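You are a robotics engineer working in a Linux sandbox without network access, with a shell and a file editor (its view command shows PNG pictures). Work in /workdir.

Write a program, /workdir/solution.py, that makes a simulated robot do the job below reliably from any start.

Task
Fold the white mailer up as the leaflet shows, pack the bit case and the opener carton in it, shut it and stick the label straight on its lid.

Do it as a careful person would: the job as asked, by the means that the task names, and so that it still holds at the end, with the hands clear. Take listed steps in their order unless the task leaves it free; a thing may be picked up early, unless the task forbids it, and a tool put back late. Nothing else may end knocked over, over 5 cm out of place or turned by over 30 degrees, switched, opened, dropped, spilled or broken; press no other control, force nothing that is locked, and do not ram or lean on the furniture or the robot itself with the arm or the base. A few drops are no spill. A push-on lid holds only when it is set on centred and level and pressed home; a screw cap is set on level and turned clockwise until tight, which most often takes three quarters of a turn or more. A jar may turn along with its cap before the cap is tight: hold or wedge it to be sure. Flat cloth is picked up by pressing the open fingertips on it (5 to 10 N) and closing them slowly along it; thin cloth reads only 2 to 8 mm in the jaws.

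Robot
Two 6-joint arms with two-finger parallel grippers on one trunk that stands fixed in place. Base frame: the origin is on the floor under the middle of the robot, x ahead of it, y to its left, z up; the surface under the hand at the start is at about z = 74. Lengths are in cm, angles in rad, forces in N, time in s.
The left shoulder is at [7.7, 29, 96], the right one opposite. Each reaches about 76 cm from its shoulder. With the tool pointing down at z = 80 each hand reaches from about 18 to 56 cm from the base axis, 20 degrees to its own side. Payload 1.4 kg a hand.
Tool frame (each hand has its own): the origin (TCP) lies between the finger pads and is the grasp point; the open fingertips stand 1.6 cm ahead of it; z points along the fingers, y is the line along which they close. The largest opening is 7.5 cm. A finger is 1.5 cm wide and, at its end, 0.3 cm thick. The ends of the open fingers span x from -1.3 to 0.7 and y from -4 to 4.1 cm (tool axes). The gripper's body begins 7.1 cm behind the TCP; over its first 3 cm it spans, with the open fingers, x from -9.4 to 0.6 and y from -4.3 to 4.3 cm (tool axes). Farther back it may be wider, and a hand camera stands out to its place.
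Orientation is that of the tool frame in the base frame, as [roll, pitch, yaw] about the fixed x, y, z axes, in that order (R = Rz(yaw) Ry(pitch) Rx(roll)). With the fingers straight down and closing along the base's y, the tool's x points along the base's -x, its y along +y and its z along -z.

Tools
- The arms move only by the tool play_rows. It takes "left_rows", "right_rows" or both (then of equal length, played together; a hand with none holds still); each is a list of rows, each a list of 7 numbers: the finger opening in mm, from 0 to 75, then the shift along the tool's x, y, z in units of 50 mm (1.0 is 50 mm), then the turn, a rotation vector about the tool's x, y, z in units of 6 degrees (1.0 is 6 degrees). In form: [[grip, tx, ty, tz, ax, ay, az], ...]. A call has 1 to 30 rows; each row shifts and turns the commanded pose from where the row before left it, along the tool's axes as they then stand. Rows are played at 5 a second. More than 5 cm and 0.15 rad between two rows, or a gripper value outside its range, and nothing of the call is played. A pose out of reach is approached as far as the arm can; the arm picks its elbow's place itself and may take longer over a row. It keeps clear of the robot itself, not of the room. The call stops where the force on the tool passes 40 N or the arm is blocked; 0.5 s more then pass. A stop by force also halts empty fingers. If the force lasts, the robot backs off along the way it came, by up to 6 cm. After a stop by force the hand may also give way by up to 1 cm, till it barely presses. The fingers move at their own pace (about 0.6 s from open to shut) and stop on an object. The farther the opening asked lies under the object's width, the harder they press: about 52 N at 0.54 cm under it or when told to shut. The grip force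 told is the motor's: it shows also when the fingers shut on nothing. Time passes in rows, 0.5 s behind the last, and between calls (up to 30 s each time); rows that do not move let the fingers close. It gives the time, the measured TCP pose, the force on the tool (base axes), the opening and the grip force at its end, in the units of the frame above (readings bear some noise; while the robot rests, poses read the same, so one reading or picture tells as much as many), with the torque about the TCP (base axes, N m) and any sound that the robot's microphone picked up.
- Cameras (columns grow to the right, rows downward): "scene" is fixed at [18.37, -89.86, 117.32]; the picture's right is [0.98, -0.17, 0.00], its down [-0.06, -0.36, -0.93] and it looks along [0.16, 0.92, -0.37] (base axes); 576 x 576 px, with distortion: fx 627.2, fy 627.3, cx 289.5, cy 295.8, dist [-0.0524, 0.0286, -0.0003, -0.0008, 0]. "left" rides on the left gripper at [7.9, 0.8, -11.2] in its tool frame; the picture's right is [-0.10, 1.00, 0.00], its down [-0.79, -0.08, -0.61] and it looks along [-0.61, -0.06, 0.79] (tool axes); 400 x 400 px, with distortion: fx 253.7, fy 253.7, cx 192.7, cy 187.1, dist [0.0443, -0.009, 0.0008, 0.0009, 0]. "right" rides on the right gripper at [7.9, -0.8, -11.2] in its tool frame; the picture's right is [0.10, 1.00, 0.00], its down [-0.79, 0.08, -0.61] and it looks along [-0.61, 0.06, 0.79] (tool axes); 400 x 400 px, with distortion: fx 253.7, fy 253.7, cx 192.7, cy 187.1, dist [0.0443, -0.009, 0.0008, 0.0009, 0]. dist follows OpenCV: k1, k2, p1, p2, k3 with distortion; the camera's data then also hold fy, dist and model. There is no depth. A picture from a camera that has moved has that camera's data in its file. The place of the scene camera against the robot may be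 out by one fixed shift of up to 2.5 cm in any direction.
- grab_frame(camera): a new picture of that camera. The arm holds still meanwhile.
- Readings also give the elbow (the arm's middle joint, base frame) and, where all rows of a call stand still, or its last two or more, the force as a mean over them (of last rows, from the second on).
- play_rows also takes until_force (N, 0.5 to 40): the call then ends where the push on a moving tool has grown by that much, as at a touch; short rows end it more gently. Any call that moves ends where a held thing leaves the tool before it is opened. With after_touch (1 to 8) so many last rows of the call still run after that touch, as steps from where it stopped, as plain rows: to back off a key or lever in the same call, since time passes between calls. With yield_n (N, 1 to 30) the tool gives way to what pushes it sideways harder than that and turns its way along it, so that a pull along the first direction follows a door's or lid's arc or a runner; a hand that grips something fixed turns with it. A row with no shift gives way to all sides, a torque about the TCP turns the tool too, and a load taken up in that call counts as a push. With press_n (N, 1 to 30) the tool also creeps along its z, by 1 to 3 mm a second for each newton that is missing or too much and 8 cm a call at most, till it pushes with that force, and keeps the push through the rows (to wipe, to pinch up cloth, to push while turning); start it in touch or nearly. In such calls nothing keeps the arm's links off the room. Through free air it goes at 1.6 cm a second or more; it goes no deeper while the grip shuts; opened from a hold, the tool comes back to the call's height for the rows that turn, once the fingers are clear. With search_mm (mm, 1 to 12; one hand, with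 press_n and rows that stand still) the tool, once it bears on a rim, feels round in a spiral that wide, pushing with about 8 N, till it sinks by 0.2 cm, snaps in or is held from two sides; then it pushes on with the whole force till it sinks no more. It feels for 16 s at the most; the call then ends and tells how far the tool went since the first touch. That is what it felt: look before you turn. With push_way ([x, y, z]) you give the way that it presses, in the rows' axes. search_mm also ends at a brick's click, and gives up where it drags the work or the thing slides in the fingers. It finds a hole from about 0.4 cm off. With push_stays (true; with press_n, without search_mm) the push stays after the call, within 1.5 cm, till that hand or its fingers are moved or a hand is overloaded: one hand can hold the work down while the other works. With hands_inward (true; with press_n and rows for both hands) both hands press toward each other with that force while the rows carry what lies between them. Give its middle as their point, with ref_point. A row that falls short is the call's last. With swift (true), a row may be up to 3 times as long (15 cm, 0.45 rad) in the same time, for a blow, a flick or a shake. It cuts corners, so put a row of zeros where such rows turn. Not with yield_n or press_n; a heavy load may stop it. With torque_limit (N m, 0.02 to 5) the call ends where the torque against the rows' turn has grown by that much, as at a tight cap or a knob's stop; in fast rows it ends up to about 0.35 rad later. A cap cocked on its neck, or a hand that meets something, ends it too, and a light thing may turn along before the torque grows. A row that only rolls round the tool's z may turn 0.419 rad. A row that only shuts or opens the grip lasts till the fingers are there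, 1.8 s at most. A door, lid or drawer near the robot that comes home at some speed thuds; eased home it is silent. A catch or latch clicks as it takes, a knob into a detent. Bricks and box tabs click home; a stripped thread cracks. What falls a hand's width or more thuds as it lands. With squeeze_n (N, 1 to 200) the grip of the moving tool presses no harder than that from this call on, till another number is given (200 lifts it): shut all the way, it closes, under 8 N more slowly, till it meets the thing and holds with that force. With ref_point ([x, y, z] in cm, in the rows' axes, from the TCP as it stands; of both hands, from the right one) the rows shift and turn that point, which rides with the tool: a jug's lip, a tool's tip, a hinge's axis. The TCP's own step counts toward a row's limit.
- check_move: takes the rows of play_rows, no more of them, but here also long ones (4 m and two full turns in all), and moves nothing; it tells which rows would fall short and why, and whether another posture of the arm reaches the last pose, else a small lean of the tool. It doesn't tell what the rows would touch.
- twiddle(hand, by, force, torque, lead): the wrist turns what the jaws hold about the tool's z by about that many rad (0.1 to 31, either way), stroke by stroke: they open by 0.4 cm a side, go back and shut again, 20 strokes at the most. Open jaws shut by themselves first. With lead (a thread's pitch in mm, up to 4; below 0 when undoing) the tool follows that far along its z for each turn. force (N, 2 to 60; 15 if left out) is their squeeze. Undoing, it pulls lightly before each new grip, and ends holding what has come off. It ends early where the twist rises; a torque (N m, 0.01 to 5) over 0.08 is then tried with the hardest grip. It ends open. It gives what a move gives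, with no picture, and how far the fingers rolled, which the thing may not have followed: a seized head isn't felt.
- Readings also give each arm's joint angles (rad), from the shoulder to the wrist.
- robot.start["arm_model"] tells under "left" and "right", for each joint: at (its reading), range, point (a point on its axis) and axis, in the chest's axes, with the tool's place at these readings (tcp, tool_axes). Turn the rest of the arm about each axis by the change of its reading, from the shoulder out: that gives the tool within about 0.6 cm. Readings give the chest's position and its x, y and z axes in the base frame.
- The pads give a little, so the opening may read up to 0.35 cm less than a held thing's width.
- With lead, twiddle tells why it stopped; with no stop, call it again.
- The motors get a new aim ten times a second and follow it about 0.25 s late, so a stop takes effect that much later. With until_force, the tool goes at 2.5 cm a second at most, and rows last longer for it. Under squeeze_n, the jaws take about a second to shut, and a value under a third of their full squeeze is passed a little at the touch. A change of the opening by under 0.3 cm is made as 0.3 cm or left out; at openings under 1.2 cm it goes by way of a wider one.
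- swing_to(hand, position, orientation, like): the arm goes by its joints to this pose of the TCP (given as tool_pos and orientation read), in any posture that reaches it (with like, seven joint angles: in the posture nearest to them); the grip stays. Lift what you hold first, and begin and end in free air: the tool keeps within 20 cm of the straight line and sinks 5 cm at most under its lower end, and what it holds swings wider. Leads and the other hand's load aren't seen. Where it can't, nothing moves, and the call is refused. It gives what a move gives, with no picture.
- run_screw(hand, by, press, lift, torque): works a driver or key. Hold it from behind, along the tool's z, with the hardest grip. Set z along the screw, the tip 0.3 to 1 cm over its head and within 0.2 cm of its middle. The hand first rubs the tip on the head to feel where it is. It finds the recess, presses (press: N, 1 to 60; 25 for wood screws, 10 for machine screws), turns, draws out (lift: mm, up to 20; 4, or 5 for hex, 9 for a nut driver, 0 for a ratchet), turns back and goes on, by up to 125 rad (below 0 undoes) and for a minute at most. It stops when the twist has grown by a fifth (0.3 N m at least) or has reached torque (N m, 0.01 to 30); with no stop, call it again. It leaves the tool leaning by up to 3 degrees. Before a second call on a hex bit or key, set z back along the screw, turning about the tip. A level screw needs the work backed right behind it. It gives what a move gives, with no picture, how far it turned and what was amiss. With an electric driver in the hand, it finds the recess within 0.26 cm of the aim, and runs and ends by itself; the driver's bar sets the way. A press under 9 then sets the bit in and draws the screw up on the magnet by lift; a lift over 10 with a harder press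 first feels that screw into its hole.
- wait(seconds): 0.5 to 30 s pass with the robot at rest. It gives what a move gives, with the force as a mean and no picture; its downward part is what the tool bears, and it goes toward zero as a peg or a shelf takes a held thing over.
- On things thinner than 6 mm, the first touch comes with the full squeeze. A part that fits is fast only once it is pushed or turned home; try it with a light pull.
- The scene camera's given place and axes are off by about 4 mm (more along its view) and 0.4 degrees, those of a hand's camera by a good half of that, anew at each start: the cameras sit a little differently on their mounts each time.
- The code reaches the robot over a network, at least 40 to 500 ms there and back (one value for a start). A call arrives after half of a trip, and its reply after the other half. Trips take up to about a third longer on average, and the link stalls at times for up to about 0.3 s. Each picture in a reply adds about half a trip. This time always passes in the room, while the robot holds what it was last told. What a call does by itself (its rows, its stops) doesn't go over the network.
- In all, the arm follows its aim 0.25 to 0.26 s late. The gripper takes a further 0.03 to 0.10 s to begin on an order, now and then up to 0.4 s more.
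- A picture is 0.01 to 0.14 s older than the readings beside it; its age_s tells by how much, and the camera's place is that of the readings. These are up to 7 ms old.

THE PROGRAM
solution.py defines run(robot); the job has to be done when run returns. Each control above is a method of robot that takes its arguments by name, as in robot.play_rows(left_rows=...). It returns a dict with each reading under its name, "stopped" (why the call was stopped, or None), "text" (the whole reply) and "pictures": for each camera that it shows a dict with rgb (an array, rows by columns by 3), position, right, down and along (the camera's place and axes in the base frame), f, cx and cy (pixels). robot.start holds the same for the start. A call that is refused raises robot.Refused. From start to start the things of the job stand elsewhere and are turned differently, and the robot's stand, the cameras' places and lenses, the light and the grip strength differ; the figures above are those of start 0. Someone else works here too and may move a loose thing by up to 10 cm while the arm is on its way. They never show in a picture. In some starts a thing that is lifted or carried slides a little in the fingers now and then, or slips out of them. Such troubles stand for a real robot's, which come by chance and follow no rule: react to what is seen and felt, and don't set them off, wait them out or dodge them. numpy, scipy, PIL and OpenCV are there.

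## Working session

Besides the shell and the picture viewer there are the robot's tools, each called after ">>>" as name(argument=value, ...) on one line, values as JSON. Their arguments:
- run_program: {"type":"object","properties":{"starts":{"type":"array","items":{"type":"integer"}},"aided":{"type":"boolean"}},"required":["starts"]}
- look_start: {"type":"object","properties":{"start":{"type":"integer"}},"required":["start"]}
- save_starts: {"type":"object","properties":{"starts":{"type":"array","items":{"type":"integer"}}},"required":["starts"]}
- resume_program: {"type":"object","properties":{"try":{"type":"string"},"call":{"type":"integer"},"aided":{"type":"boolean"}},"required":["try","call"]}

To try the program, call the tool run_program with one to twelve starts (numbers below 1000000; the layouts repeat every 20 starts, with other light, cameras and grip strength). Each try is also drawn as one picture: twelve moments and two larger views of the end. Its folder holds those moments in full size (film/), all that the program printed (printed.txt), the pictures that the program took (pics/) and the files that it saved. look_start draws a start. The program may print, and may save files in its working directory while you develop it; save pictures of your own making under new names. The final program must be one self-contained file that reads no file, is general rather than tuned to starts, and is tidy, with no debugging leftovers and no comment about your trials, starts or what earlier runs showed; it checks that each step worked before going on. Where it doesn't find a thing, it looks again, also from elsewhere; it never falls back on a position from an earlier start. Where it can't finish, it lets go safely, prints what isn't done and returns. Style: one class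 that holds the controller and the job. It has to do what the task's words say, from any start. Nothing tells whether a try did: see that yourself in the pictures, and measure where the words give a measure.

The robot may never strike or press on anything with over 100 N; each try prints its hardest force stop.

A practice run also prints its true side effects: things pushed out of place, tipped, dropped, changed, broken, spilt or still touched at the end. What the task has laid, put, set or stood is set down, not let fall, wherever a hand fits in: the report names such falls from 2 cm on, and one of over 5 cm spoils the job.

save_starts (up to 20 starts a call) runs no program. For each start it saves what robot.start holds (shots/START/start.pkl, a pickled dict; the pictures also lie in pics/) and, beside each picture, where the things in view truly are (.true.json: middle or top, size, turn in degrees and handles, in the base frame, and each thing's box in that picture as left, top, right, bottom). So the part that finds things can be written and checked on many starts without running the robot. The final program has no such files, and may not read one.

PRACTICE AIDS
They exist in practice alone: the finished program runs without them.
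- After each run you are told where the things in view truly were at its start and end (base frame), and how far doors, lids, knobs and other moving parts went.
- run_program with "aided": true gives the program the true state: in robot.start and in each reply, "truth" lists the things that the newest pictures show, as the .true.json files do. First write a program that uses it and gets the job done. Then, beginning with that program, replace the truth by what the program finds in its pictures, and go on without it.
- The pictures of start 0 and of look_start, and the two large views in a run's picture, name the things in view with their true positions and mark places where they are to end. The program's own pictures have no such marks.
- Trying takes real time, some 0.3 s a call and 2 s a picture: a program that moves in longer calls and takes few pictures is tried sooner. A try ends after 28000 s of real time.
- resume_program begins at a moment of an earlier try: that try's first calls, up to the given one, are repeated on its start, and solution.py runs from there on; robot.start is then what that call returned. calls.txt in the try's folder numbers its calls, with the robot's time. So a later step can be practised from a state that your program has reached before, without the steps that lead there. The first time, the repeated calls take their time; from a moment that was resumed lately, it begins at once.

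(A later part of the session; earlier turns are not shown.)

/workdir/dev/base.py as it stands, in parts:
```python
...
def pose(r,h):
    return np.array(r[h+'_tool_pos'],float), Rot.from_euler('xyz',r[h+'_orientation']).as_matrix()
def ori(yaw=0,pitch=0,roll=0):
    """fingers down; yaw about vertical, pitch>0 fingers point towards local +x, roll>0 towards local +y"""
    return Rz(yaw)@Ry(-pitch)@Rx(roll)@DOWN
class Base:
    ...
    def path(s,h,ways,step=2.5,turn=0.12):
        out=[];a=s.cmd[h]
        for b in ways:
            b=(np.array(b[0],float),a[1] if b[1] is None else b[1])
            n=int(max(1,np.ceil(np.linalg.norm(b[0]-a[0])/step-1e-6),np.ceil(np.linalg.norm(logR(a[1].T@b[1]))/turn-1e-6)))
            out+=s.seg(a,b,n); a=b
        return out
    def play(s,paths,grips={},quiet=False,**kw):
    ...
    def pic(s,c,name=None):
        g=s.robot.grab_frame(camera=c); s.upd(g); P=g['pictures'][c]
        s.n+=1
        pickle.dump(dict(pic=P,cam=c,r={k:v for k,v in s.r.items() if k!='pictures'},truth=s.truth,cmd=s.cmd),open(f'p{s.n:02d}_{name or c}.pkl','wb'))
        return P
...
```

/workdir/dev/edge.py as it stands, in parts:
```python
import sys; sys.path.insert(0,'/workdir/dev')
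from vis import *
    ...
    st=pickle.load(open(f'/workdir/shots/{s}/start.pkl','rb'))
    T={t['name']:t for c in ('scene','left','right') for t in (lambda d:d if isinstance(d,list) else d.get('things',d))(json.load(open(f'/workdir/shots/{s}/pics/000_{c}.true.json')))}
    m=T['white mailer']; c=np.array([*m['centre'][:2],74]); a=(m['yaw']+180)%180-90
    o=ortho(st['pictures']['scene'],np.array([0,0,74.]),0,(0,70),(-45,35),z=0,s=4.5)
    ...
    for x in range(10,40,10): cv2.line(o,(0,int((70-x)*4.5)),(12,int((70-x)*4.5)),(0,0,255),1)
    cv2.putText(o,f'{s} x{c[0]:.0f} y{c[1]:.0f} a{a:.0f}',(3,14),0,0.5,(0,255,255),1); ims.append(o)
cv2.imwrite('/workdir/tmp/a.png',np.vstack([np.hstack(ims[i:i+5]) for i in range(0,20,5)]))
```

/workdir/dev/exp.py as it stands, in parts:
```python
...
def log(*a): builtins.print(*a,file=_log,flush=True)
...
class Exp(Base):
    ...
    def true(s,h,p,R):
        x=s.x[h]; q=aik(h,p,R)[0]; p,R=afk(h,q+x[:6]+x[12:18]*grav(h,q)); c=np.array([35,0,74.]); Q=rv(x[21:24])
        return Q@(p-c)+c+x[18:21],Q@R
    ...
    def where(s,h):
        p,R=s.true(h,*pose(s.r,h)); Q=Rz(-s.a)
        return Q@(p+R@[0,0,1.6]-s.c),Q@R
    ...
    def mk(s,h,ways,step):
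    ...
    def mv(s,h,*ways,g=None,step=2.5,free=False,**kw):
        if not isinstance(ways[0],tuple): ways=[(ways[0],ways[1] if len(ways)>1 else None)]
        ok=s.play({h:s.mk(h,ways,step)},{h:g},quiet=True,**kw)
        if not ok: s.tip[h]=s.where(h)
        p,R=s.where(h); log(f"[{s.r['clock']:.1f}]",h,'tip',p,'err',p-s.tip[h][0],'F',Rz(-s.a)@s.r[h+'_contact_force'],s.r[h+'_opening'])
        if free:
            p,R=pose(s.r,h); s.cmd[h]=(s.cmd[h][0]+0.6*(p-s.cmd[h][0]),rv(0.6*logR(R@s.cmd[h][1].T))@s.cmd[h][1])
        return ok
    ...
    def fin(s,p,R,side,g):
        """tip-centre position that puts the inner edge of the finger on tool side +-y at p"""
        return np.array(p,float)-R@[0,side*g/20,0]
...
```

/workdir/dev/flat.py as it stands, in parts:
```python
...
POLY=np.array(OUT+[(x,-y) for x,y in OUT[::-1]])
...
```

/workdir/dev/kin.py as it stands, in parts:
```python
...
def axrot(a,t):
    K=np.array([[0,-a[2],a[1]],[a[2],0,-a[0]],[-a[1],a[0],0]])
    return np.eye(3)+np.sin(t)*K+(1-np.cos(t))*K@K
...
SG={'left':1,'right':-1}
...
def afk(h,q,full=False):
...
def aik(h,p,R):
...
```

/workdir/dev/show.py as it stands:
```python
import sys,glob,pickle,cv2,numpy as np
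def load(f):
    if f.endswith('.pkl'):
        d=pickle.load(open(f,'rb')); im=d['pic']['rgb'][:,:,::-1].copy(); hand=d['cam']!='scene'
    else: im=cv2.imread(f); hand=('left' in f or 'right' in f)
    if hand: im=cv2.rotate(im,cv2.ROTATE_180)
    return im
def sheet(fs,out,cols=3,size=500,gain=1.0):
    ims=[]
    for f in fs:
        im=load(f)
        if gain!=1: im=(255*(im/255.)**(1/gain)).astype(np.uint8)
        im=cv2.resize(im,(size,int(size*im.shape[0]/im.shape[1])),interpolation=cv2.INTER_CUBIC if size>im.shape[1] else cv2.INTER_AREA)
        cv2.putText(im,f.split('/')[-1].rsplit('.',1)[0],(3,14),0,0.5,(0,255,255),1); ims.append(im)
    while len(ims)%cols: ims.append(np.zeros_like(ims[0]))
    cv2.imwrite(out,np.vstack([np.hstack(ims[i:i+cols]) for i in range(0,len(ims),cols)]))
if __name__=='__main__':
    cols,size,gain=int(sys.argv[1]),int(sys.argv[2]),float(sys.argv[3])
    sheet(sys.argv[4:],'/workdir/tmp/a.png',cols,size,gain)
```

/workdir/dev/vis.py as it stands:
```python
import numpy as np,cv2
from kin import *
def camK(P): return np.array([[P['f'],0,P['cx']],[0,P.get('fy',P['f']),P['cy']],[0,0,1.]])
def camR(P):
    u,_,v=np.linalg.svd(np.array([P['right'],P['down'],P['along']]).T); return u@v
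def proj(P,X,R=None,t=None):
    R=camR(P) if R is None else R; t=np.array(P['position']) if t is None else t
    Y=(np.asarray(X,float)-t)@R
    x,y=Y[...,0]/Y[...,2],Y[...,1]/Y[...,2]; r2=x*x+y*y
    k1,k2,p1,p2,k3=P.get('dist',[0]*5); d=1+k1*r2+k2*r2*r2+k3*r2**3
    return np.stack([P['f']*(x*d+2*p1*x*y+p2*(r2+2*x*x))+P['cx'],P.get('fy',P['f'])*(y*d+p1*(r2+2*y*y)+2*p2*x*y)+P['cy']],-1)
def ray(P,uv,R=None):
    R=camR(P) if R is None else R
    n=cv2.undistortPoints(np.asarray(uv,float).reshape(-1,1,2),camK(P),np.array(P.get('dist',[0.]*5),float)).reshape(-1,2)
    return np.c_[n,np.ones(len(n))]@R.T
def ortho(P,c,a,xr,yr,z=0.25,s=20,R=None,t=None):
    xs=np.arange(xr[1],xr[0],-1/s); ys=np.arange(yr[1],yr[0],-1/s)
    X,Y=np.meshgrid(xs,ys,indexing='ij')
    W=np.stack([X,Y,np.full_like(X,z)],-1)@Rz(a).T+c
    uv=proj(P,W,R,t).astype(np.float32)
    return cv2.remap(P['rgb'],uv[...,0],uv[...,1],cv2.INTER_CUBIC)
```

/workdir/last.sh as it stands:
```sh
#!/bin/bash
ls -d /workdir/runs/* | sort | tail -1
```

View /workdir/tmp/a.png

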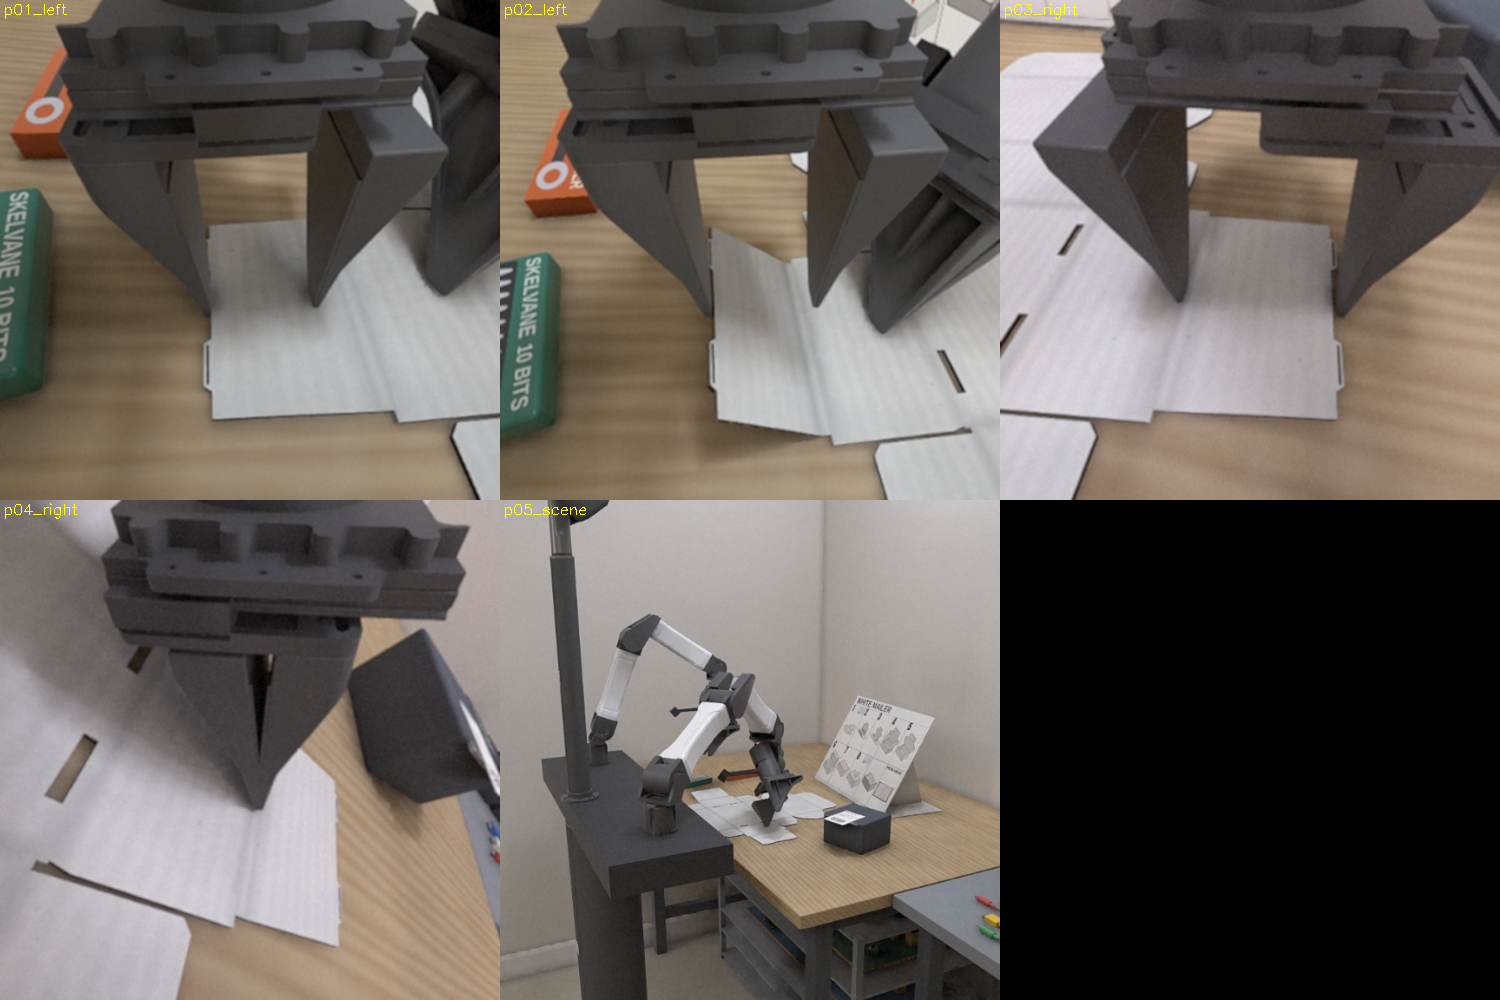

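```bash
cd /workdir; cat > dev/hm.py <<'E'
import numpy as np,cv2
from vis import *
from scipy.spatial import ConvexHull
def boxp(x,y,z): return np.array([[a,b,c] for a in x for b in y for c in z],float)
def cyl(c,r,ax,l0,l1,n=12):
    a=np.eye(3)[ax];u=np.eye(3)[(ax+1)%3];v=np.eye(3)[(ax+2)%3]
    return np.array([np.array(c)+a*l+r*(u*np.cos(t)+v*np.sin(t)) for l in (l0,l1) for t in np.arange(n)*2*np.pi/n])
def hand(h,p,R,g=7.5):
    """convex parts in the base frame; p is the TCP"""
    s=SG[h]; parts=[]
    for k in (1,-1):
        y=g/2
        parts.append([(x,k*(y+t),z) for x,z,T in [(0.6,1.6,.3),(-0.6,1.6,.3),(0.6,-0.7,.5),(-2.4,-0.7,.5)] for t in (0,T)])
        parts.append([(x,k*(y+t),z) for x,z,T in [(0.6,-0.7,.5),(-2.4,-0.7,.5),(0.6,-5.5,2),(-4.6,-3.3,.6),(-4.6,-5.5,2)] for t in (0,T)])
        parts.append([(x,k*(y+t),z) for x,z,T in [(-4.6,-3.3,.6),(-9.4,-5.5,.6),(0.6,-5.5,2),(0.6,-7.1,2),(-9.4,-7.1,2)] for t in (0,T)])
    parts.append(boxp((-9.0,0.4),(-4.3,4.3),(-7.1,-9.3)))
    parts.append(cyl((-4.4,0,0),2.9,2,-9.3,-18.6))
    parts.append(boxp((-1.5,7.0),(s*0.8-.4,s*0.8+.4),(-11.0,-12.2)))
    parts.append(boxp((6.9,9.5),(s*0.8-1.1,s*0.8+1.1),(-10.4,-13.0)))
    out=[np.array(a,float)@R.T+p for a in parts]
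    q,_=aik(h,p,R); _,_,P,A=afk(h,q,True)
    R4=np.c_[A[4]*s,A[3],np.cross(A[4]*s,A[3])]; W=P[4]
    out.append(cyl((0,0,0),2.9,0,3.3,8.3)@R4.T+W)
    out.append(boxp((-3.5,5),(-2.5,2.5),(1,6))@R4.T+W)
    out.append(cyl((0,0,7.4),3.2,1,-3.5,3.5)@R4.T+W)
    d=P[3]-P[2]; d/=np.linalg.norm(d); F=np.c_[d,A[3],np.cross(d,A[3])]
    out.append(boxp((0,25),(-3,3),(-2.5,3.5))@F.T+P[2])
    return out
def wire(im,P,parts,col,k=1):
    for a in parts:
        uv=proj(P,a)*k+(k-1)/2
        cv2.polylines(im,[cv2.convexHull(uv.astype(np.int32))],True,col,1)
if __name__=='__main__':
    import pickle
    from base import pose
    ims=[]
    for s in (0,2,13):
        st=pickle.load(open(f'/workdir/shots/{s}/start.pkl','rb')); P=st['pictures']['scene']; k=3
        im=cv2.resize((255*(P['rgb'][:,:,::-1]/255.)**0.6).astype(np.uint8),None,fx=k,fy=k,interpolation=cv2.INTER_CUBIC)
        p,R=pose(st,'right'); wire(im,P,hand('right',p,R),(0,255,0),k)
        c=(proj(P,p+[0,0,12])*k).astype(int); im=cv2.copyMakeBorder(im,500,500,500,500,0)
        ims.append(im[c[1]+50:c[1]+950,c[0]+180:c[0]+820])
    cv2.imwrite('/workdir/tmp/a.png',np.hstack(ims))
E
cd dev; python3 hm.py
```

```text
(no output)
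```

View /workdir/tmp/a.png

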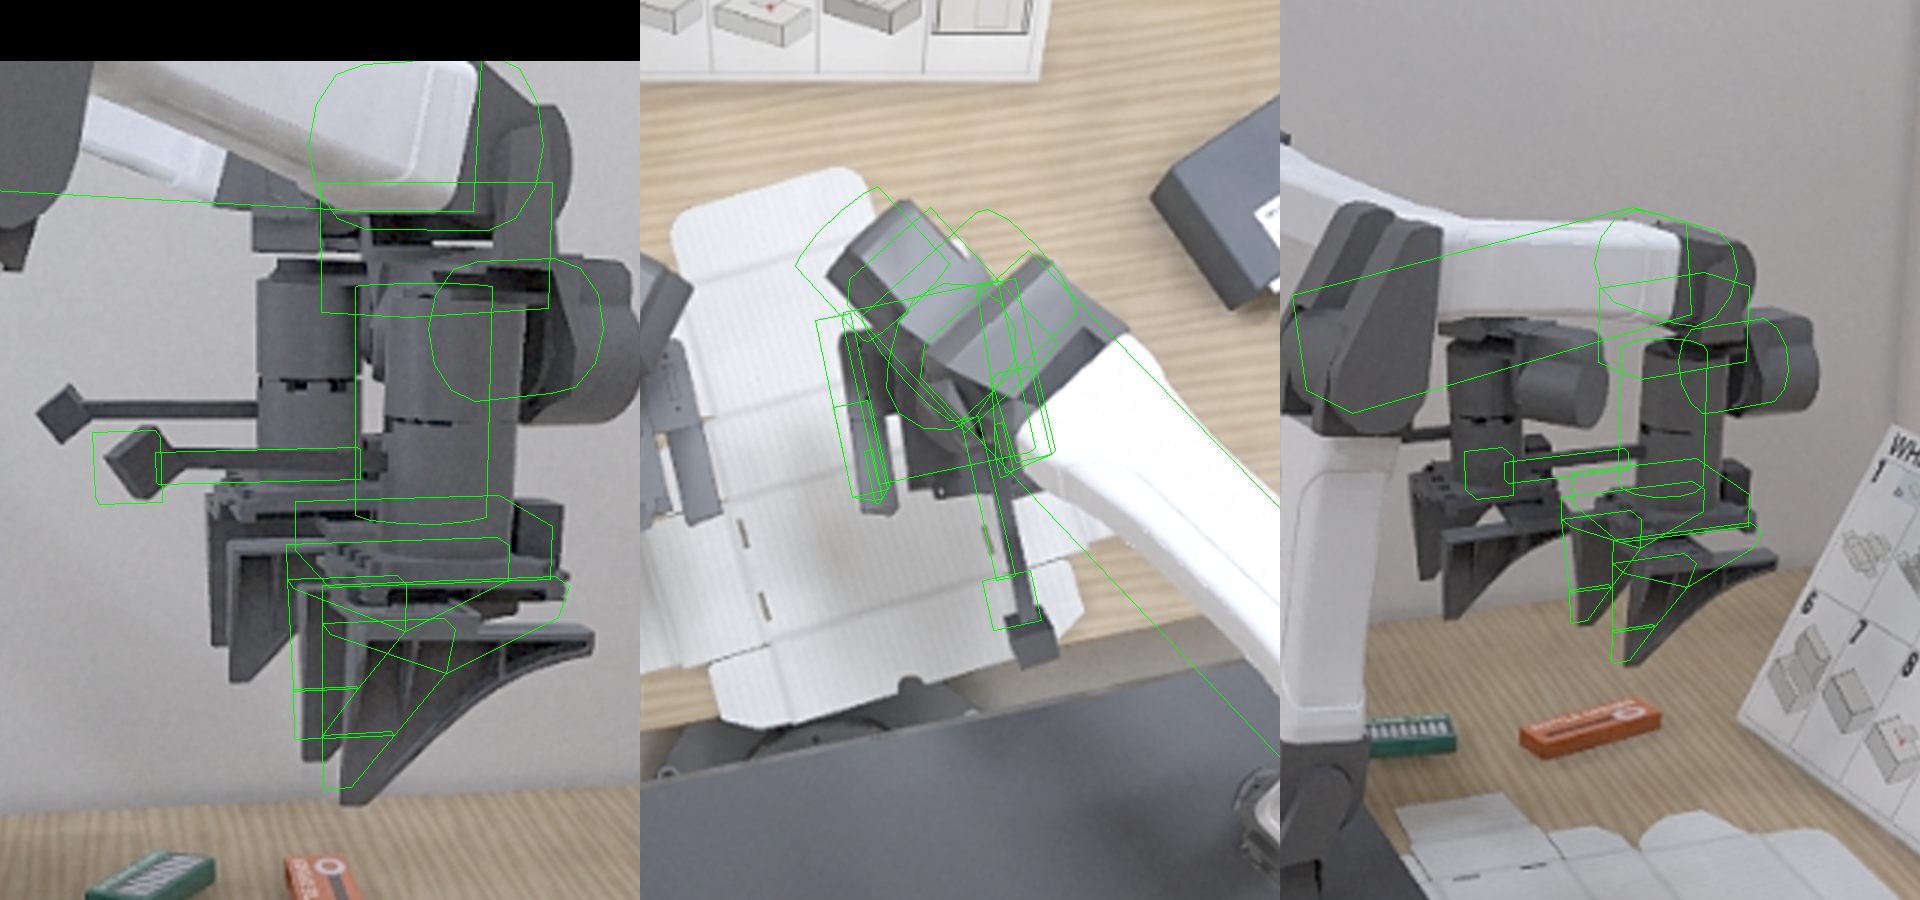

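```bash
cd /workdir; cat > dev/lay.py <<'E'
import sys; sys.path.insert(0,'/workdir/dev')
from flat import *
import pickle,json,glob
def truth(s):
    T={}
    for c in ('scene','left','right'):
        d=json.load(open(f'/workdir/shots/{s}/pics/000_{c}.true.json'))
        for t in (d if isinstance(d,list) else d.get('things',d)): T[t['name']]=t
    return T
def rect(t):
    a,b=t['size'][:2]; return np.array([[a,b,0],[a,-b,0],[-a,-b,0],[-a,b,0]])/2@Rz(t['yaw']).T+t['centre']
if __name__=='__main__':
  ims=[]
  for s in range(20):
    T=truth(s); m=T['white mailer']; c=np.array([*m['centre'][:2],74]); a=(m['yaw']+180)%180-90
    im=np.full((260,380,3),255,np.uint8); k=3.2
    px=lambda P:np.c_[190-P[:,1]*k,260-P[:,0]*k].astype(np.int32)
    cv2.polylines(im,[px(np.c_[POLY,np.zeros(len(POLY))]@Rz(a).T+c)],True,(0,0,0))
    txt=[]
    for n,col in (('bit case',(0,150,0)),('opener carton',(0,100,255)),('label',(255,0,0))):
        if n in T:
            cv2.polylines(im,[px(rect(T[n]))],True,col); txt.append((n[:3],((T[n]['centre']-c)@Rz(a))[:2].round(),round(T[n]['yaw']-a)))
    if 'label' in T:
        l=T['label']; f=dict(size=[12,11.8],yaw=l['yaw'],centre=np.array(l['centre'])+Rz(l['yaw'])@[0,4.3,0]); cv2.polylines(im,[px(rect(f))],True,(80,80,80))
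    cv2.line(im,(0,int(260-14*k)),(380,int(260-14*k)),(0,0,255)); cv2.line(im,(0,int(260-38*k)),(380,int(260-38*k)),(200,200,255)); cv2.line(im,(190,0),(190,260),(200,200,255))
    cv2.putText(im,f'{s} x{c[0]:.0f} y{c[1]:.0f} a{a:.0f}',(3,14),0,0.5,(0,0,0),1); cv2.rectangle(im,(0,0),(379,259),(0,0,0)); ims.append(im); print(s,c[:2],a,*txt)
  cv2.imwrite('/workdir/tmp/a.png',np.vstack([np.hstack(ims[i:i+5]) for i in range(0,20,5)]))
E
python3 dev/lay.py
```

```text
0 [29.2 -3.4] 9.0 ('bit', array([ 3., 35.]), 47) ('ope', array([14., 29.]), 78) ('lab', array([  1., -41.]), -124)
1 [26.  -4.1] -25.0 ('bit', array([-10.,  38.]), 164) ('ope', array([ 3., 36.]), 111) ('lab', array([ 27., -27.]), -49)
2 [30.3 -7.4] 5.0 ('bit', array([ 6., 37.]), -10) ('ope', array([23., 29.]), 136) ('lab', array([ 11., -37.]), -73)
3 [36.9 -8. ] -8.0 ('bit', array([-5., 42.]), 3) ('ope', array([ 9., 49.]), 38) ('lab', array([ 16., -23.]), -61)
4 [34.7  0.9] -15.0 ('bit', array([-13.,  44.]), 105) ('ope', array([-1., 48.]), 117) ('lab', array([ 19., -28.]), -46)
5 [28.5 -4.8] 1.0 ('bit', array([ 3., 38.]), 8) ('ope', array([14., 31.]), 64) ('lab', array([ 10., -25.]), -104)
6 [41.3  2.1] -9.0 ('bit', array([-1., 38.]), 19) ('ope', array([13., 44.]), -14) ('lab', array([ 16., -28.]), -77)
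7 [ 35.2 -14.4] -4.0 ('bit', array([-1., 38.]), -98) ('ope', array([11., 28.]), 129) ('lab', array([ 13., -31.]), -101)
8 [ 32.5 -19.2] -7.0 ('bit', array([-10.,  44.]), 108) ('ope', array([ 7., 37.]), -167) ('lab', array([  7., -24.]), -90)
9 [ 33.1 -10.9] 18.0 ('bit', array([12., 29.]), 144) ('ope', array([26., 37.]), 65) ('lab', array([ -3., -37.]), -73)
10 [27.8 -0.1] -3.0 ('bit', array([ 6., 37.]), 30) ('ope', array([12., 26.]), -174) ('lab', array([ 11., -41.]), -72)
11 [37.8  2.7] 3.0 ('bit', array([ 1., 32.]), -167) ('ope', array([18., 32.]), -178) ('lab', array([ 11., -34.]), -77)
12 [38.8  7.4] 24.0 ('bit', array([17., 26.]), -129) ('ope', array([29., 25.]), 19) ('lab', array([ -4., -34.]), -133)
13 [ 29.1 -16.5] -1.0 ('bit', array([-1., 35.]), -9) ('ope', array([16., 31.]), 14) ('lab', array([ 13., -35.]), -69)
14 [27.5 -1. ] -26.0 ('bit', array([-17.,  37.]), 163) ('ope', array([ 2., 33.]), 104) ('lab', array([ 25., -19.]), -74)
15 [42.8 -1. ] 9.0 ('bit', array([ 6., 36.]), -97) ('ope', array([17., 28.]), 112) ('lab', array([ -1., -40.]), -68)
16 [28.6 -7.8] -14.0 ('bit', array([-3., 31.]), 159) ('ope', array([ 7., 43.]), 68) ('lab', array([ 20., -34.]), -64)
17 [31.2 -1.3] -10.0 ('bit', array([-9., 29.]), -7) ('ope', array([ 7., 31.]), -167) ('lab', array([ 19., -31.]), -113)
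18 [ 32.4 -14.1] -4.0 ('bit', array([-5., 41.]), -116) ('ope', array([ 8., 42.]), -141) ('lab', array([  7., -28.]), -70)
19 [ 40.9 -11.5] 31.0 ('bit', array([26., 35.]), -17) ('ope', array([28., 24.]), -200) ('lab', array([ -8., -31.]), -96)
```

View /workdir/tmp/a.png

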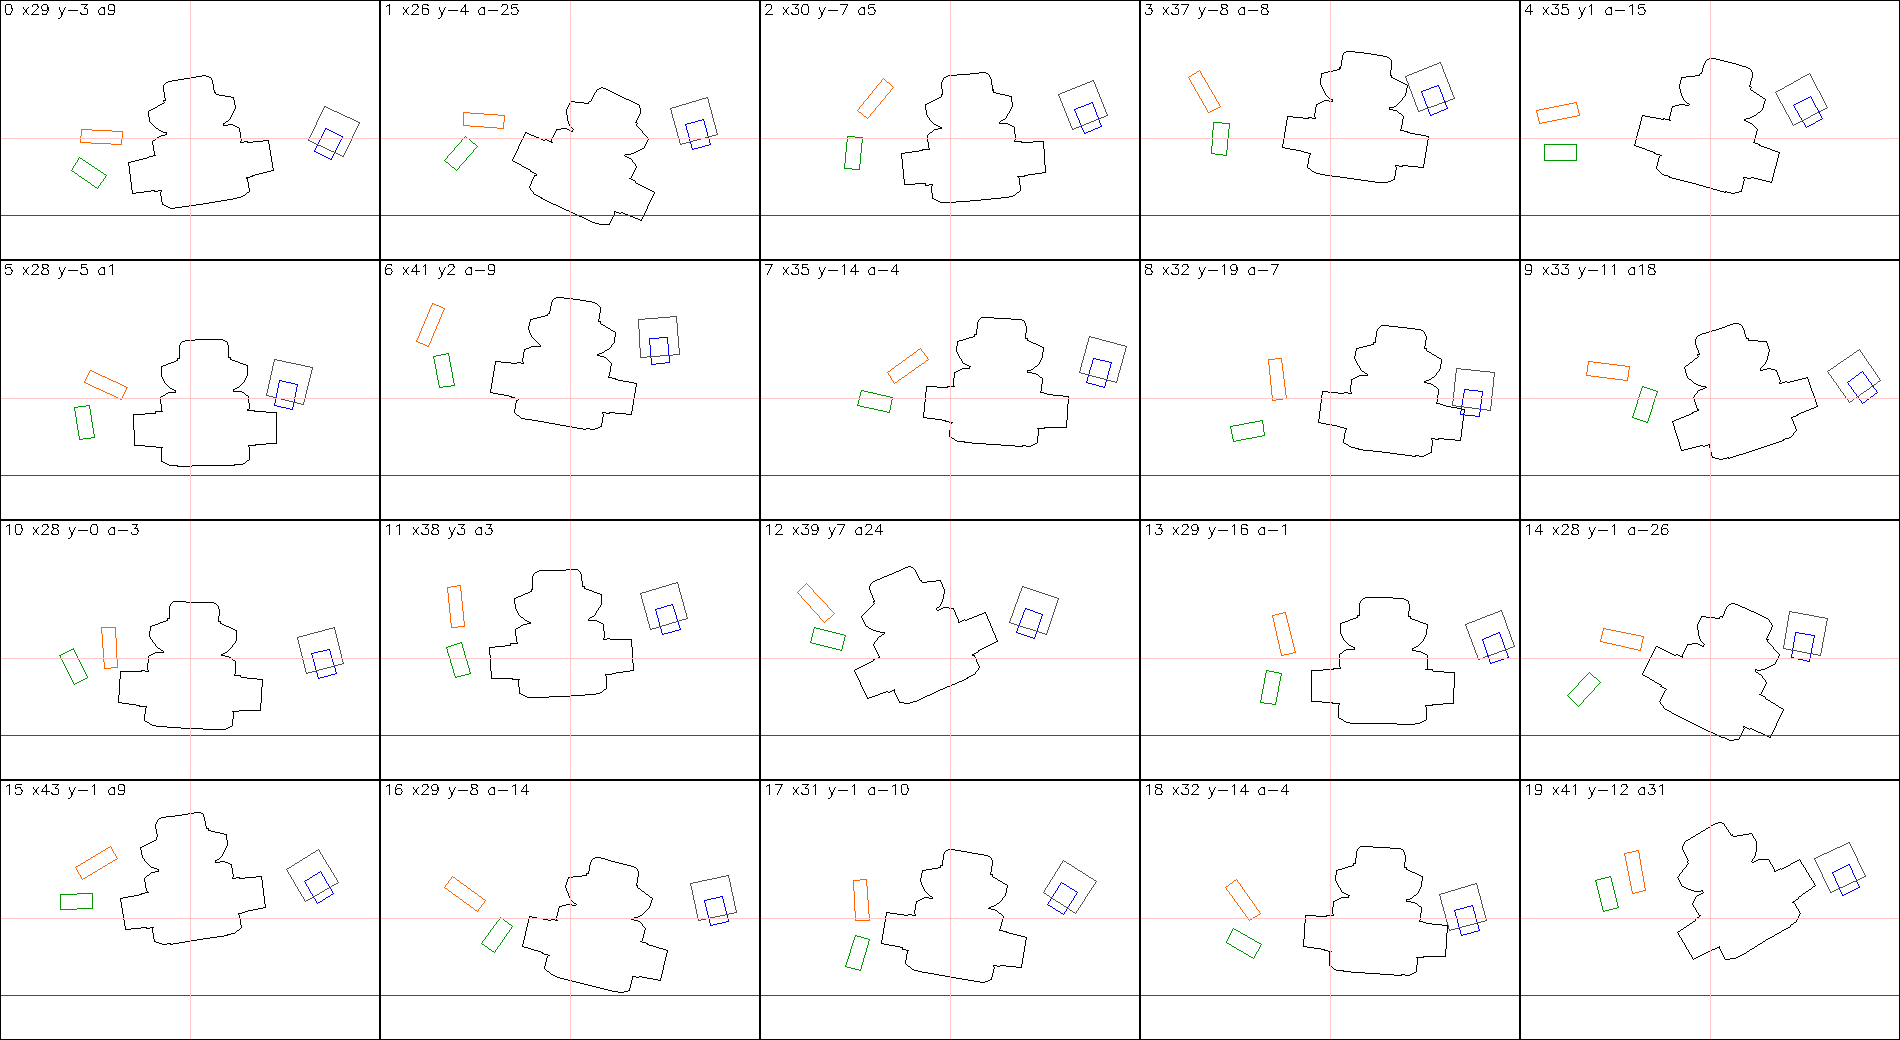

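```bash
cd /workdir; cat > dev/bm.py <<'E'
from hm import *
def sym(p): return p+[(x,-y) for x,y in p[::-1]]
PAN={'base':(None,None,None,sym([(-5.4,9.33),(5.4,9.33)])),
 'front':('base',(-5.4,0),(0,1),sym([(-11.6,9.0),(-5.4,9.0)])),
 'back':('base',(5.4,0),(0,-1),sym([(5.4,9.0),(11.72,9.0)])),
 'lid':('back',(11.72,0),(0,-1),sym([(11.72,8.15),(22.15,8.15)])),
 'tuck':('lid',(22.15,0),(0,-1),sym([(22.15,7.75),(25.6,7.75),(26.7,7.45),(27.55,6.6),(27.85,5.5)]))}
for n,s in (('L',1),('R',-1)):
    m=lambda p:[(x,s*y) for x,y in p]
    PAN[n+'fear']=('front',(0,s*9.0),(s,0),m([(-11.45,9),(-11.35,11.3),(-9.95,13.75),(-6.1,13.75),(-5.75,13.4),(-5.75,9)]))
    PAN[n+'bear']=('back',(0,s*9.0),(s,0),m([(11.55,9),(11.4,11.4),(9.95,13.75),(6.1,13.75),(5.75,13.4),(5.75,9)]))
    PAN[n+'wing']=('lid',(0,s*8.15),(s,0),m([(12.05,8.15),(12.05,9.0),(12.35,9.9),(13.1,11.0),(14.4,12.2),(16.5,13.5),(19.6,13.5),(21.55,8.15)]))
    PAN[n+'outer']=('base',(0,s*9.33),(s,0),m([(-5.55,9.33),(-5.55,15.65),(5.55,15.65),(5.55,9.33)]))
    PAN[n+'top']=(n+'outer',(0,s*15.65),(s,0),m([(-5.2,15.65),(-5.2,16.32),(5.2,16.32),(5.2,15.65)]))
    PAN[n+'inner']=(n+'top',(0,s*16.32),(s,0),m([(-5.2,16.32),(-4.85,22.25),(4.85,22.25),(5.2,16.32)]))
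NAME={'front':'front wall','back':'back wall','lid':'lid','tuck':'tuck flap'}
for n,w in (('L','left '),('R','right ')):
    NAME.update({n+'fear':w+'front ear',n+'bear':w+'back ear',n+'wing':w+'lid wing',n+'outer':w+'outer wall',n+'top':w+'wall top',n+'inner':w+'inner wall'})
def frames(A):
    F={}
    for n,(par,o,ax,_) in PAN.items():
        if par is None: F[n]=(np.eye(3),np.zeros(3)); continue
        Q=axrot(np.array([*ax,0.]),np.radians(A.get(n,0))); o=np.array([*o,0.13]); R,t=F[par]
        F[n]=(R@Q,R@(o-Q@o)+t)
    return F
def pt(A,n,p):
    R,t=frames(A)[n]; return R@np.array(p,float)+t
def panels(A):
    F=frames(A)
    return {n:np.array([(x,y,z) for x,y in PAN[n][3] for z in (0,0.26)])@F[n][0].T+F[n][1] for n in PAN}
def _dense(poly):
    P=np.array(poly,float);out=[]
    for a,b in zip(P,np.roll(P,-1,0)):
        k=int(np.linalg.norm(b-a)/0.3)+1; out+=[a+(b-a)*i/k for i in range(k)]
    g=np.mgrid[-12:28:0.4,-23:23:0.4].reshape(2,-1).T
    out+=[q for q in g if cv2.pointPolygonTest(P.astype(np.float32),(float(q[0]),float(q[1])),False)>0]
    return np.c_[out,np.full(len(out),0.13)]
DENSE={n:_dense(PAN[n][3]) for n in PAN}
PN=['tip','mid','fin','tip','mid','fin','body','j6','stalk','cam','j5','brk','j4','fore']
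def clear(parts,A,lim=0.6):
    F=frames(A); out={}
    E=[ConvexHull(a).equations for a in parts]
    for n in PAN:
        P=DENSE[n]@F[n][0].T+F[n][1]
        d=[((P@e[:,:3].T+e[:,3]).max(1)).min()-0.13 for e in E]; i=int(np.argmin(d))
        if d[i]<lim: out[n]=(PN[i],round(d[i],1))
    return out
def hh(p1,p2):
    best=(9,)
    for A,B,sw in ((p1,p2,0),(p2,p1,1)):
        for i,a in enumerate(A):
            e=ConvexHull(a).equations
            for j,b in enumerate(B):
                P=np.concatenate([b*(1-t)+np.roll(b,k,0)*t for t in (0,.33,.66) for k in (1,2,4,len(b)//2)])
                d=(P@e[:,:3].T+e[:,3]).max(1).min()
                if d<best[0]: best=(round(d,1),)+((PN[j],PN[i]) if sw else (PN[i],PN[j]))
    return best
def render(objs,views=((-90,0),(180,0),(180,90),(140,30)),k=8,size=440,centre=(2,0,9)):
    """objs: (points,colour); view: azimuth of the eye, elevation"""
    ims=[]
    for az,el in views:
        e=Rz(az)@Ry(-el)@EX; r=Rz(az)@EY; u=np.cross(e,r)
        im=np.full((size,size,3),255,np.uint8); zb=np.full((size,size),-1e9)
        for P,col in objs:
            Q=np.c_[size/2+(P-centre)@r*k,size/2-(P-centre)@u*k,(P-centre)@e*k]; Hh=ConvexHull(Q)
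            for tri,eq in zip(Hh.simplices,Hh.equations):
                if eq[2]<1e-3: continue
                m=np.zeros((size,size),np.uint8); cv2.fillConvexPoly(m,np.round(Q[tri,:2]*8).astype(np.int32),1,shift=3)
                y,x=np.nonzero(m); z=np.clip(-(eq[0]*x+eq[1]*y+eq[3])/eq[2],Q[tri,2].min(),Q[tri,2].max()); w=z>zb[y,x]
                zb[y[w],x[w]]=z[w]; im[y[w],x[w]]=np.array(col)*(0.45+0.55*abs(eq[:3]@[-.35,-.45,.82]))
        ims.append(im)
    return np.hstack(ims)
E
cat > dev/ex2.py <<'E'
from exp import *
from bm import *
import os
class Count:
    def __init__(s,r): s._r=r; s.n=0; s.start=r.start; s.Refused=r.Refused
    def __getattr__(s,k):
        f=getattr(s._r,k)
        def g(**kw): s.n+=1; return f(**kw)
        return g
class Ex(Exp):
    def __init__(s,robot,start,frm=None):
        super().__init__(Count(robot),start); s.A={}; s.frm=frm; s.shots=[]
        if frm:
            d=pickle.load(open(f'/workdir/tmp/st_{frm}.pkl','rb')); s.robot.n=d.pop('calls'); s.__dict__.update(d)
    def todo(s,name):
        if s.frm==name: s.frm=None; return True
        if s.frm: return False
        pickle.dump(dict(cmd=s.cmd,grip=s.grip,truth=s.truth,tip=s.tip,c=s.c,a=s.a,calls=s.robot.n),open(f'/workdir/tmp/st_{name}.pkl','wb'))
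        log('==',name,os.path.basename(os.getcwd()),'call',s.robot.n); return True
    def ang(s):
        return {k:s.truth[v]['now'] for k,v in NAME.items() if v in s.truth}
    def angles(s,tag=''):
        m=s.truth['white mailer']
        log('   ',tag,' '.join(f'{k}={v:.0f}' for k,v in s.ang().items() if abs(v)>1.4),'| box',Rz(-s.a)@(m['centre']-s.c),round(m['yaw']+90-s.a),m['tilt'])
    def parts(s,h,tip=None):
        p,R=tip or s.where(h); R=Rz(s.a)@R; p=s.c+Rz(s.a)@p-R@[0,0,1.6]
        return [(a-s.c)@Rz(s.a) for a in hand(h,p,R,s.r[h+'_opening'])]
    def snap(s,tag):
        s.angles(tag); s.shots.append((tag,s.ang(),{h:s.parts(h) for h in H})); pickle.dump(s.shots,open('snaps.pkl','wb'))
    def two(s,W,G={},step=2.5,**kw):
        ok=s.play({h:s.mk(h,w,step) for h,w in W.items()},G,quiet=True,**kw)
        for h in W:
            if not ok: s.tip[h]=s.where(h)
            p,R=s.where(h); log(f"[{s.r['clock']:.1f}]",h,'tip',p,'err',p-s.tip[h][0],'F',Rz(-s.a)@s.r[h+'_contact_force'],s.r[h+'_opening'])
    def low(s,o,g=0): return abs(o[2,0])*0.6+abs(o[2,1])*(0.3+g/20)
    def hold(s,h,x,y,o,d=1.0,g=0,via=()):
        s.mv(h,*via,([x,y,2.0],o),g=g,free=True)
        s.mv(h,[x,y,0.26+s.low(o,g)-d],step=0.6)
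    def lift(s,h,edge,u,o,L_,pre,top,g=45):
        edge=np.array([*edge,0.]);u=np.array([*u,0.]); side=np.sign(o[:,1]@u)
        F=lambda p: s.fin(p,o,side,g)-o@[0.6*np.sign(-o[2,0])*min(1,abs(o[2,0])*10),0,0]
        s.mv(h,(F(edge+0.6*u+[0,0,4]),o),(F(edge+0.6*u+[0,0,1.2]),o),g=g,free=True)
        z0=F(edge)[2]
        s.mv(h,F(edge+0.6*u+[0,0,-0.7]),step=0.5)
        z=s.where(h)[0][2]-z0; log('z',round(z,2))
        s.mv(h,(F(edge+0.6*u+[0,0,z]),None),(F(edge-pre*u+[0,0,z]),None),step=0.5); s.snap('pushed')
        W=[(F(edge-L_*u+(L_-pre)*(u*np.cos(a))+EZ*np.sin(a)*(L_-pre*0.25)+[0,0,z+0.3*min(1,a*5)]),None) for a in np.radians(np.linspace(0,top,9)[1:])]
        s.mv(h,*W,step=1.2); s.snap('lifted')
        s.d(h,(pre+2.5)*u+[0,0,1.5]); s.angles('released')
E
cat > dev/snaps.py <<'E'
import sys,pickle; sys.path.insert(0,'/workdir/dev')
from bm import *
S=pickle.load(open(sys.argv[1]+'/snaps.pkl','rb')); sel=[int(a) for a in sys.argv[2:]] or range(len(S))
rows=[]
for i in sel:
    tag,A,Hn=S[i]
    print(i,tag,{h:clear(p,A) for h,p in Hn.items()},hh(Hn['left'],Hn['right']))
    im=render([(p,(235,235,235)) for p in panels(A).values()]+[(p,(80,160,255)) for p in Hn['left']]+[(p,(255,170,90)) for p in Hn['right']],k=6.5,size=360)
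    cv2.putText(im,f'{i} {tag}',(3,14),0,0.5,(0,0,0),1); rows.append(im)
cv2.imwrite('/workdir/tmp/b.png',np.vstack(rows))
E
cat > solution.py <<'E'
import sys; sys.path.insert(0,'/workdir/dev')
from ex2 import *
def run(robot):
    b=Ex(robot,11); L,R=H
    if b.todo('wing'):
        b.mv(L,[14,18,10],ori(0,25,-7),g=45,free=True)
        b.hold(R,16.5,3,ori(20,22,32),d=1.3,via=[([14,0,8],ori(20,22,32))])
        b.lift(L,(17.8,13.5),(0,1),ori(0,25,-7),5.35,1.5,50)
        b.pic(L)
    if b.todo('lid'):
        o=ori(0,12,-50)
        b.mv(L,([18.5,18,6],None),([18.5,15.5,3],o),([18.5,15,1.2],o),g=0,free=True)
        b.d(R,[0,0,4]); b.hold(R,-3,-6,ori(90,30,15),d=1.3,via=[([-3,-6,6],ori(90,30,15))])
        b.mv(L,([18.5,15,0.7],o),([18.5,12.5,0.7],o),([18.5,10,1.5],o),([18.3,7.5,2.5],o),step=1); b.snap('under'); b.pic(L)
        def at(a,r=13):
            a=np.radians(a); return np.array([5.4+r*np.cos(a)+0.6,7.5,r*np.sin(a)])
        a0=15
        for a in (30,50,70,90,105,115):
            b.mv(L,*[(at(x),o) for x in np.linspace(a0,a,4)],step=2); b.snap(f'at {a}')
            b.mv(L,*[(at(x),None) for x in np.linspace(a,max(10,a-42),4)],step=2); b.angles('   rel'); a0=max(10,a-42)
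        b.pic(L); b.pic(R)
    b.todo('end')
    b.pic('scene')
E
```

```text
(no output)
```

>>> run_program(starts=[11], aided=true)

```text
start 11: the program ran to its end; ended at 59 s after 30 calls; force stops 0; side effects: swap box is still touched; picture: runs/015_start11/film.png
truly, at the start (base frame, cm): white mailer middle [37.8, 2.7, 74.1], turned -87.0 degrees; bit case middle [37.4, 34.9, 74.9], turned -164.0 degrees; white mailer inside top [38.2, 2.7, 74.3], turned -87.0 degrees; opener carton middle [54.1, 35.6, 74.9], turned -175.0 degrees; label middle [50.2, -30.5, 81.5], turned -74.0 degrees; white mailer left inner wall middle [36.9, 22.1, 74.1], turned to 0.0 degrees (shut 90.0, open 0.0); white mailer left wall top middle [37.0, 18.6, 74.1], turned to 0.0 degrees (shut 90.0, open 0.0); white mailer left outer wall middle [37.2, 15.1, 74.1], turned to -0.0 degrees (shut 90.0, open 0.0); white mailer left front ear middle [28.8, 13.6, 74.1], turned to -0.0 degrees (shut 90.0, open 0.0); white mailer left back ear middle [45.6, 14.4, 74.1], turned to 0.0 degrees (shut 90.0, open 0.0); white mailer left lid wing middle [54.2, 14.0, 74.1], turned to 0.0 degrees (shut 90.0, open 0.0); white mailer front wall middle [29.3, 2.3, 74.1], turned to 0.0 degrees (shut 90.0, open 0.0); white mailer back wall middle [46.3, 3.1, 74.1], turned to -0.0 degrees (shut 90.0, open 0.0); label feeder middle [54.3, -29.3, 77.7], turned -74.0 degrees; white mailer right inner wall middle [38.7, -16.7, 74.1], turned to 0.0 degrees (shut 90.0, open 0.0); white mailer lid middle [54.7, 3.5, 74.1], turned to -0.0 degrees (shut 90.0, open 0.0)
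truly, at the end (base frame, cm): white mailer middle [38.0, 2.8, 74.1], turned -88.0 degrees; bit case middle [37.4, 34.9, 74.9], turned -164.0 degrees; white mailer inside top [38.4, 2.8, 74.3], turned -88.0 degrees; opener carton middle [54.1, 35.6, 74.9], turned -175.0 degrees; label middle [50.2, -30.5, 81.5], turned -74.0 degrees; white mailer right outer wall middle [38.4, -9.7, 74.2], turned to 0.0 degrees (shut 90.0, open 0.0); white mailer right front ear middle [30.0, -8.8, 74.2], turned to 0.0 degrees (shut 90.0, open 0.0); white mailer front wall middle [29.5, 2.5, 74.2], turned to 0.0 degrees (shut 90.0, open 0.0); white mailer right wall top middle [38.5, -13.2, 74.2], turned to -0.0 degrees (shut 90.0, open 0.0); white mailer right back ear middle [46.8, -8.3, 74.2], turned to 0.0 degrees (shut 90.0, open 0.0); white mailer right inner wall middle [38.6, -16.6, 74.2], turned to -0.0 degrees (shut 90.0, open 0.0); white mailer back wall middle [46.6, 3.1, 74.2], turned to 0.0 degrees (shut 90.0, open 0.0); white mailer left back ear middle [46.0, 14.5, 74.2], turned to 0.0 degrees (shut 90.0, open 0.0); white mailer left lid wing middle [54.6, 13.9, 74.2], turned to 0.0 degrees (shut 90.0, open 0.0); white mailer left outer wall middle [37.6, 15.3, 74.2], turned to 0.0 degrees (shut 90.0, open 0.0); white mailer left wall top middle [37.5, 18.8, 74.2], turned to -0.0 degrees (shut 90.0, open 0.0)
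truly, parts that move: white mailer left inner wall turns from 90 (shut) to 0 (open) degrees: 0 at the start, 0 to 0 on the way, -0 at the end; white mailer left wall top turns from 90 (shut) to 0 (open) degrees: 0 at the start, 0 to 0 on the way, -0 at the end; white mailer left outer wall turns from 90 (shut) to 0 (open) degrees: -0 at the start, -0 to -0 on the way, 0 at the end; white mailer left front ear turns from 90 (shut) to 0 (open) degrees: -0 at the start, -0 to -0 on the way, 0 at the end; white mailer left back ear turns from 90 (shut) to 0 (open) degrees: 0 at the start, 0 to 0 on the way, 0 at the end; white mailer left lid wing turns from 90 (shut) to 0 (open) degrees: 0 at the start, 0 to 1.3 on the way, 0 at the end; white mailer front wall turns from 90 (shut) to 0 (open) degrees: 0 at the start, 0 to 0 on the way, 0 at the end; white mailer back wall turns from 90 (shut) to 0 (open) degrees: -0 at the start, -0 to -0 on the way, 0 at the end
```

```bash
cd /workdir; d=$(./last.sh); cat $d/log.txt; python3 dev/show.py 5 380 1.3 $d/p*.pkl; python3 dev/snaps.py $d 1 2 8; python3 -c "
import cv2,numpy as np
a=cv2.imread('tmp/a.png');b=cv2.imread('tmp/b.png');w=max(a.shape[1],b.shape[1])
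cv2.imwrite('tmp/a.png',np.vstack([cv2.copyMakeBorder(i,0,0,0,w-i.shape[1],0) for i in (a,b)]))"; tail -3 $d/calls.txt
```

```text
== wing 015_start11 call 0
[2.3] left tip [13.89 18.17 10.21] err [-0.11  0.17  0.21] F [-2.   0.1  1.1] 4.51
!!! reach right -0.030986558801479075 [28.56 80.23 26.31 46.34 60.75  8.23]
[7.9] right tip [16.76  3.14  2.25] err [0.26 0.14 0.25] F [-5.97 -3.41  0.8 ] 0.0
!!! reach right -0.02081455282100375 [28.57 80.54 26.89 45.44 60.75  8.24]
[9.8] right tip [16.44  3.19 -0.01] err [-0.06  0.19  0.65] F [-6.84 -4.77  6.5 ] 0.0
[11.8] left tip [18.21 11.69  1.88] err [-0.01 -0.18  0.18] F [-0.09  0.2   1.4 ] 4.51
[13.3] left tip [18.28 11.8   0.23] err [ 0.05 -0.06  0.43] F [-5.03  1.65 10.5 ] 4.49
z -0.27
[15.2] left tip [18.24 11.    0.19] err [ 0.01  1.23 -0.04] F [-4.32  5.82  4.4 ] 4.53
    pushed  | box [0.1  0.09 0.2 ] 0 0
[17.6] left tip [18.34  8.51  3.96] err [ 0.11  0.12 -0.38] F [-0.3  -0.09 -2.9 ] 4.51
    lifted  | box [0.1  0.09 0.2 ] 0 0
[18.7] left tip [18.52 12.28  5.57] err [ 0.29 -0.11 -0.27] F [ 5.4  -2.17 -0.8 ] 4.51
    released  | box [0.1  0.09 0.2 ] 0 0
== lid 015_start11 call 9
[22.2] left tip [18.64 15.01  1.08] err [ 0.14  0.01 -0.12] F [-1.56  0.78  1.8 ] 0.0
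!!! reach right -0.06847844780894882 [28.54 79.8  24.16 48.93 60.74  8.22]
[23.6] right tip [16.43  3.09  3.18] err [-0.07  0.09 -0.15] F [ 5.13  2.45 -1.6 ] 0.0
[27.0] right tip [-3.26 -5.87  2.18] err [-0.26  0.13  0.18] F [1.24 0.74 0.9 ] 0.0
[28.7] right tip [-3.21 -5.97  0.1 ] err [-0.21  0.03  0.78] F [-0.51 -4.38 18.3 ] 0.0
[31.4] left tip [18.12  7.4   2.46] err [-0.18 -0.1  -0.04] F [ 4.79 -0.33 -2.6 ] 0.0
    under  | box [0.2  0.09 0.1 ] -1 0
[33.3] left tip [17.17  7.46  6.27] err [-0.09 -0.04 -0.23] F [ 1.72  0.32 -1.5 ] 0.0
    at 30  | box [0.2  0.09 0.1 ] -1 0
[34.8] left tip [18.64  7.31  2.53] err [-0.16 -0.19  0.27] F [-6.    0.19  1.1 ] 0.0
       rel  | box [0.2  0.09 0.1 ] -1 0
[37.0] left tip [14.21  7.43  9.76] err [-0.15 -0.07 -0.2 ] F [ 6.44  0.69 -1.5 ] 0.0
    at 50  | box [0.2  0.09 0.1 ] -1 0
[39.1] left tip [18.67  7.25  2.42] err [-0.13 -0.25  0.16] F [-7.9   0.19  1.8 ] 0.0
       rel  | box [0.2  0.09 0.1 ] -1 0
[41.9] left tip [10.24  7.59 12.38] err [-0.2   0.09  0.16] F [ 5.53  0.53 -0.9 ] 0.0
    at 70  | box [0.2  0.09 0.1 ] -1 0
[44.0] left tip [17.45  7.44  6.46] err [-0.03 -0.06  0.36] F [-6.8   0.23  1.7 ] 0.0
       rel  | box [0.2  0.09 0.1 ] -1 0
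[46.8] left tip [ 5.96  7.28 12.92] err [-0.04 -0.22 -0.08] F [ 6.11  0.   -1.6 ] 0.0
    at 90  | box [0.2  0.09 0.1 ] -1 0
[48.9] left tip [14.8   7.25  9.64] err [ 0.1  -0.25 -0.02] F [-6.9   0.14  1.6 ] 0.0
       rel  | box [0.2  0.09 0.1 ] -1 0
[51.6] left tip [ 2.67  7.5  12.47] err [ 0.04  0.   -0.08] F [2.71 0.17 1.2 ] 0.0
    at 105  | box [0.2  0.09 0.1 ] -1 0
[53.8] left tip [11.93  7.49 11.65] err [ 0.03 -0.01  0.07] F [-6.32 -0.29  0.5 ] 0.0
       rel  | box [0.2  0.09 0.1 ] -1 0
[55.9] left tip [ 0.41  7.48 11.77] err [-0.09 -0.02 -0.01] F [ 4.13  0.6  -1.5 ] 0.0
    at 115  | box [0.2  0.09 0.1 ] -1 0
[58.1] left tip [ 9.74  7.57 12.58] err [-0.06  0.07  0.14] F [-4.63 -0.57  0.4 ] 0.0
       rel  | box [0.2  0.09 0.1 ] -1 0
== end 015_start11 call 29
1 lifted {'left': {}, 'right': {'lid': ('tip', np.float64(-0.2))}} (np.float64(1.8), 'fin', 'body')
2 under {'left': {}, 'right': {'base': ('tip', np.float64(-0.2))}} (9,)
8 at 115 {'left': {}, 'right': {'base': ('tip', np.float64(-0.2))}} (np.float64(6.9), 'tip', 'fin')
28 58.3 s grab_frame
29 58.6 s grab_frame
30 58.9 s grab_frame
```

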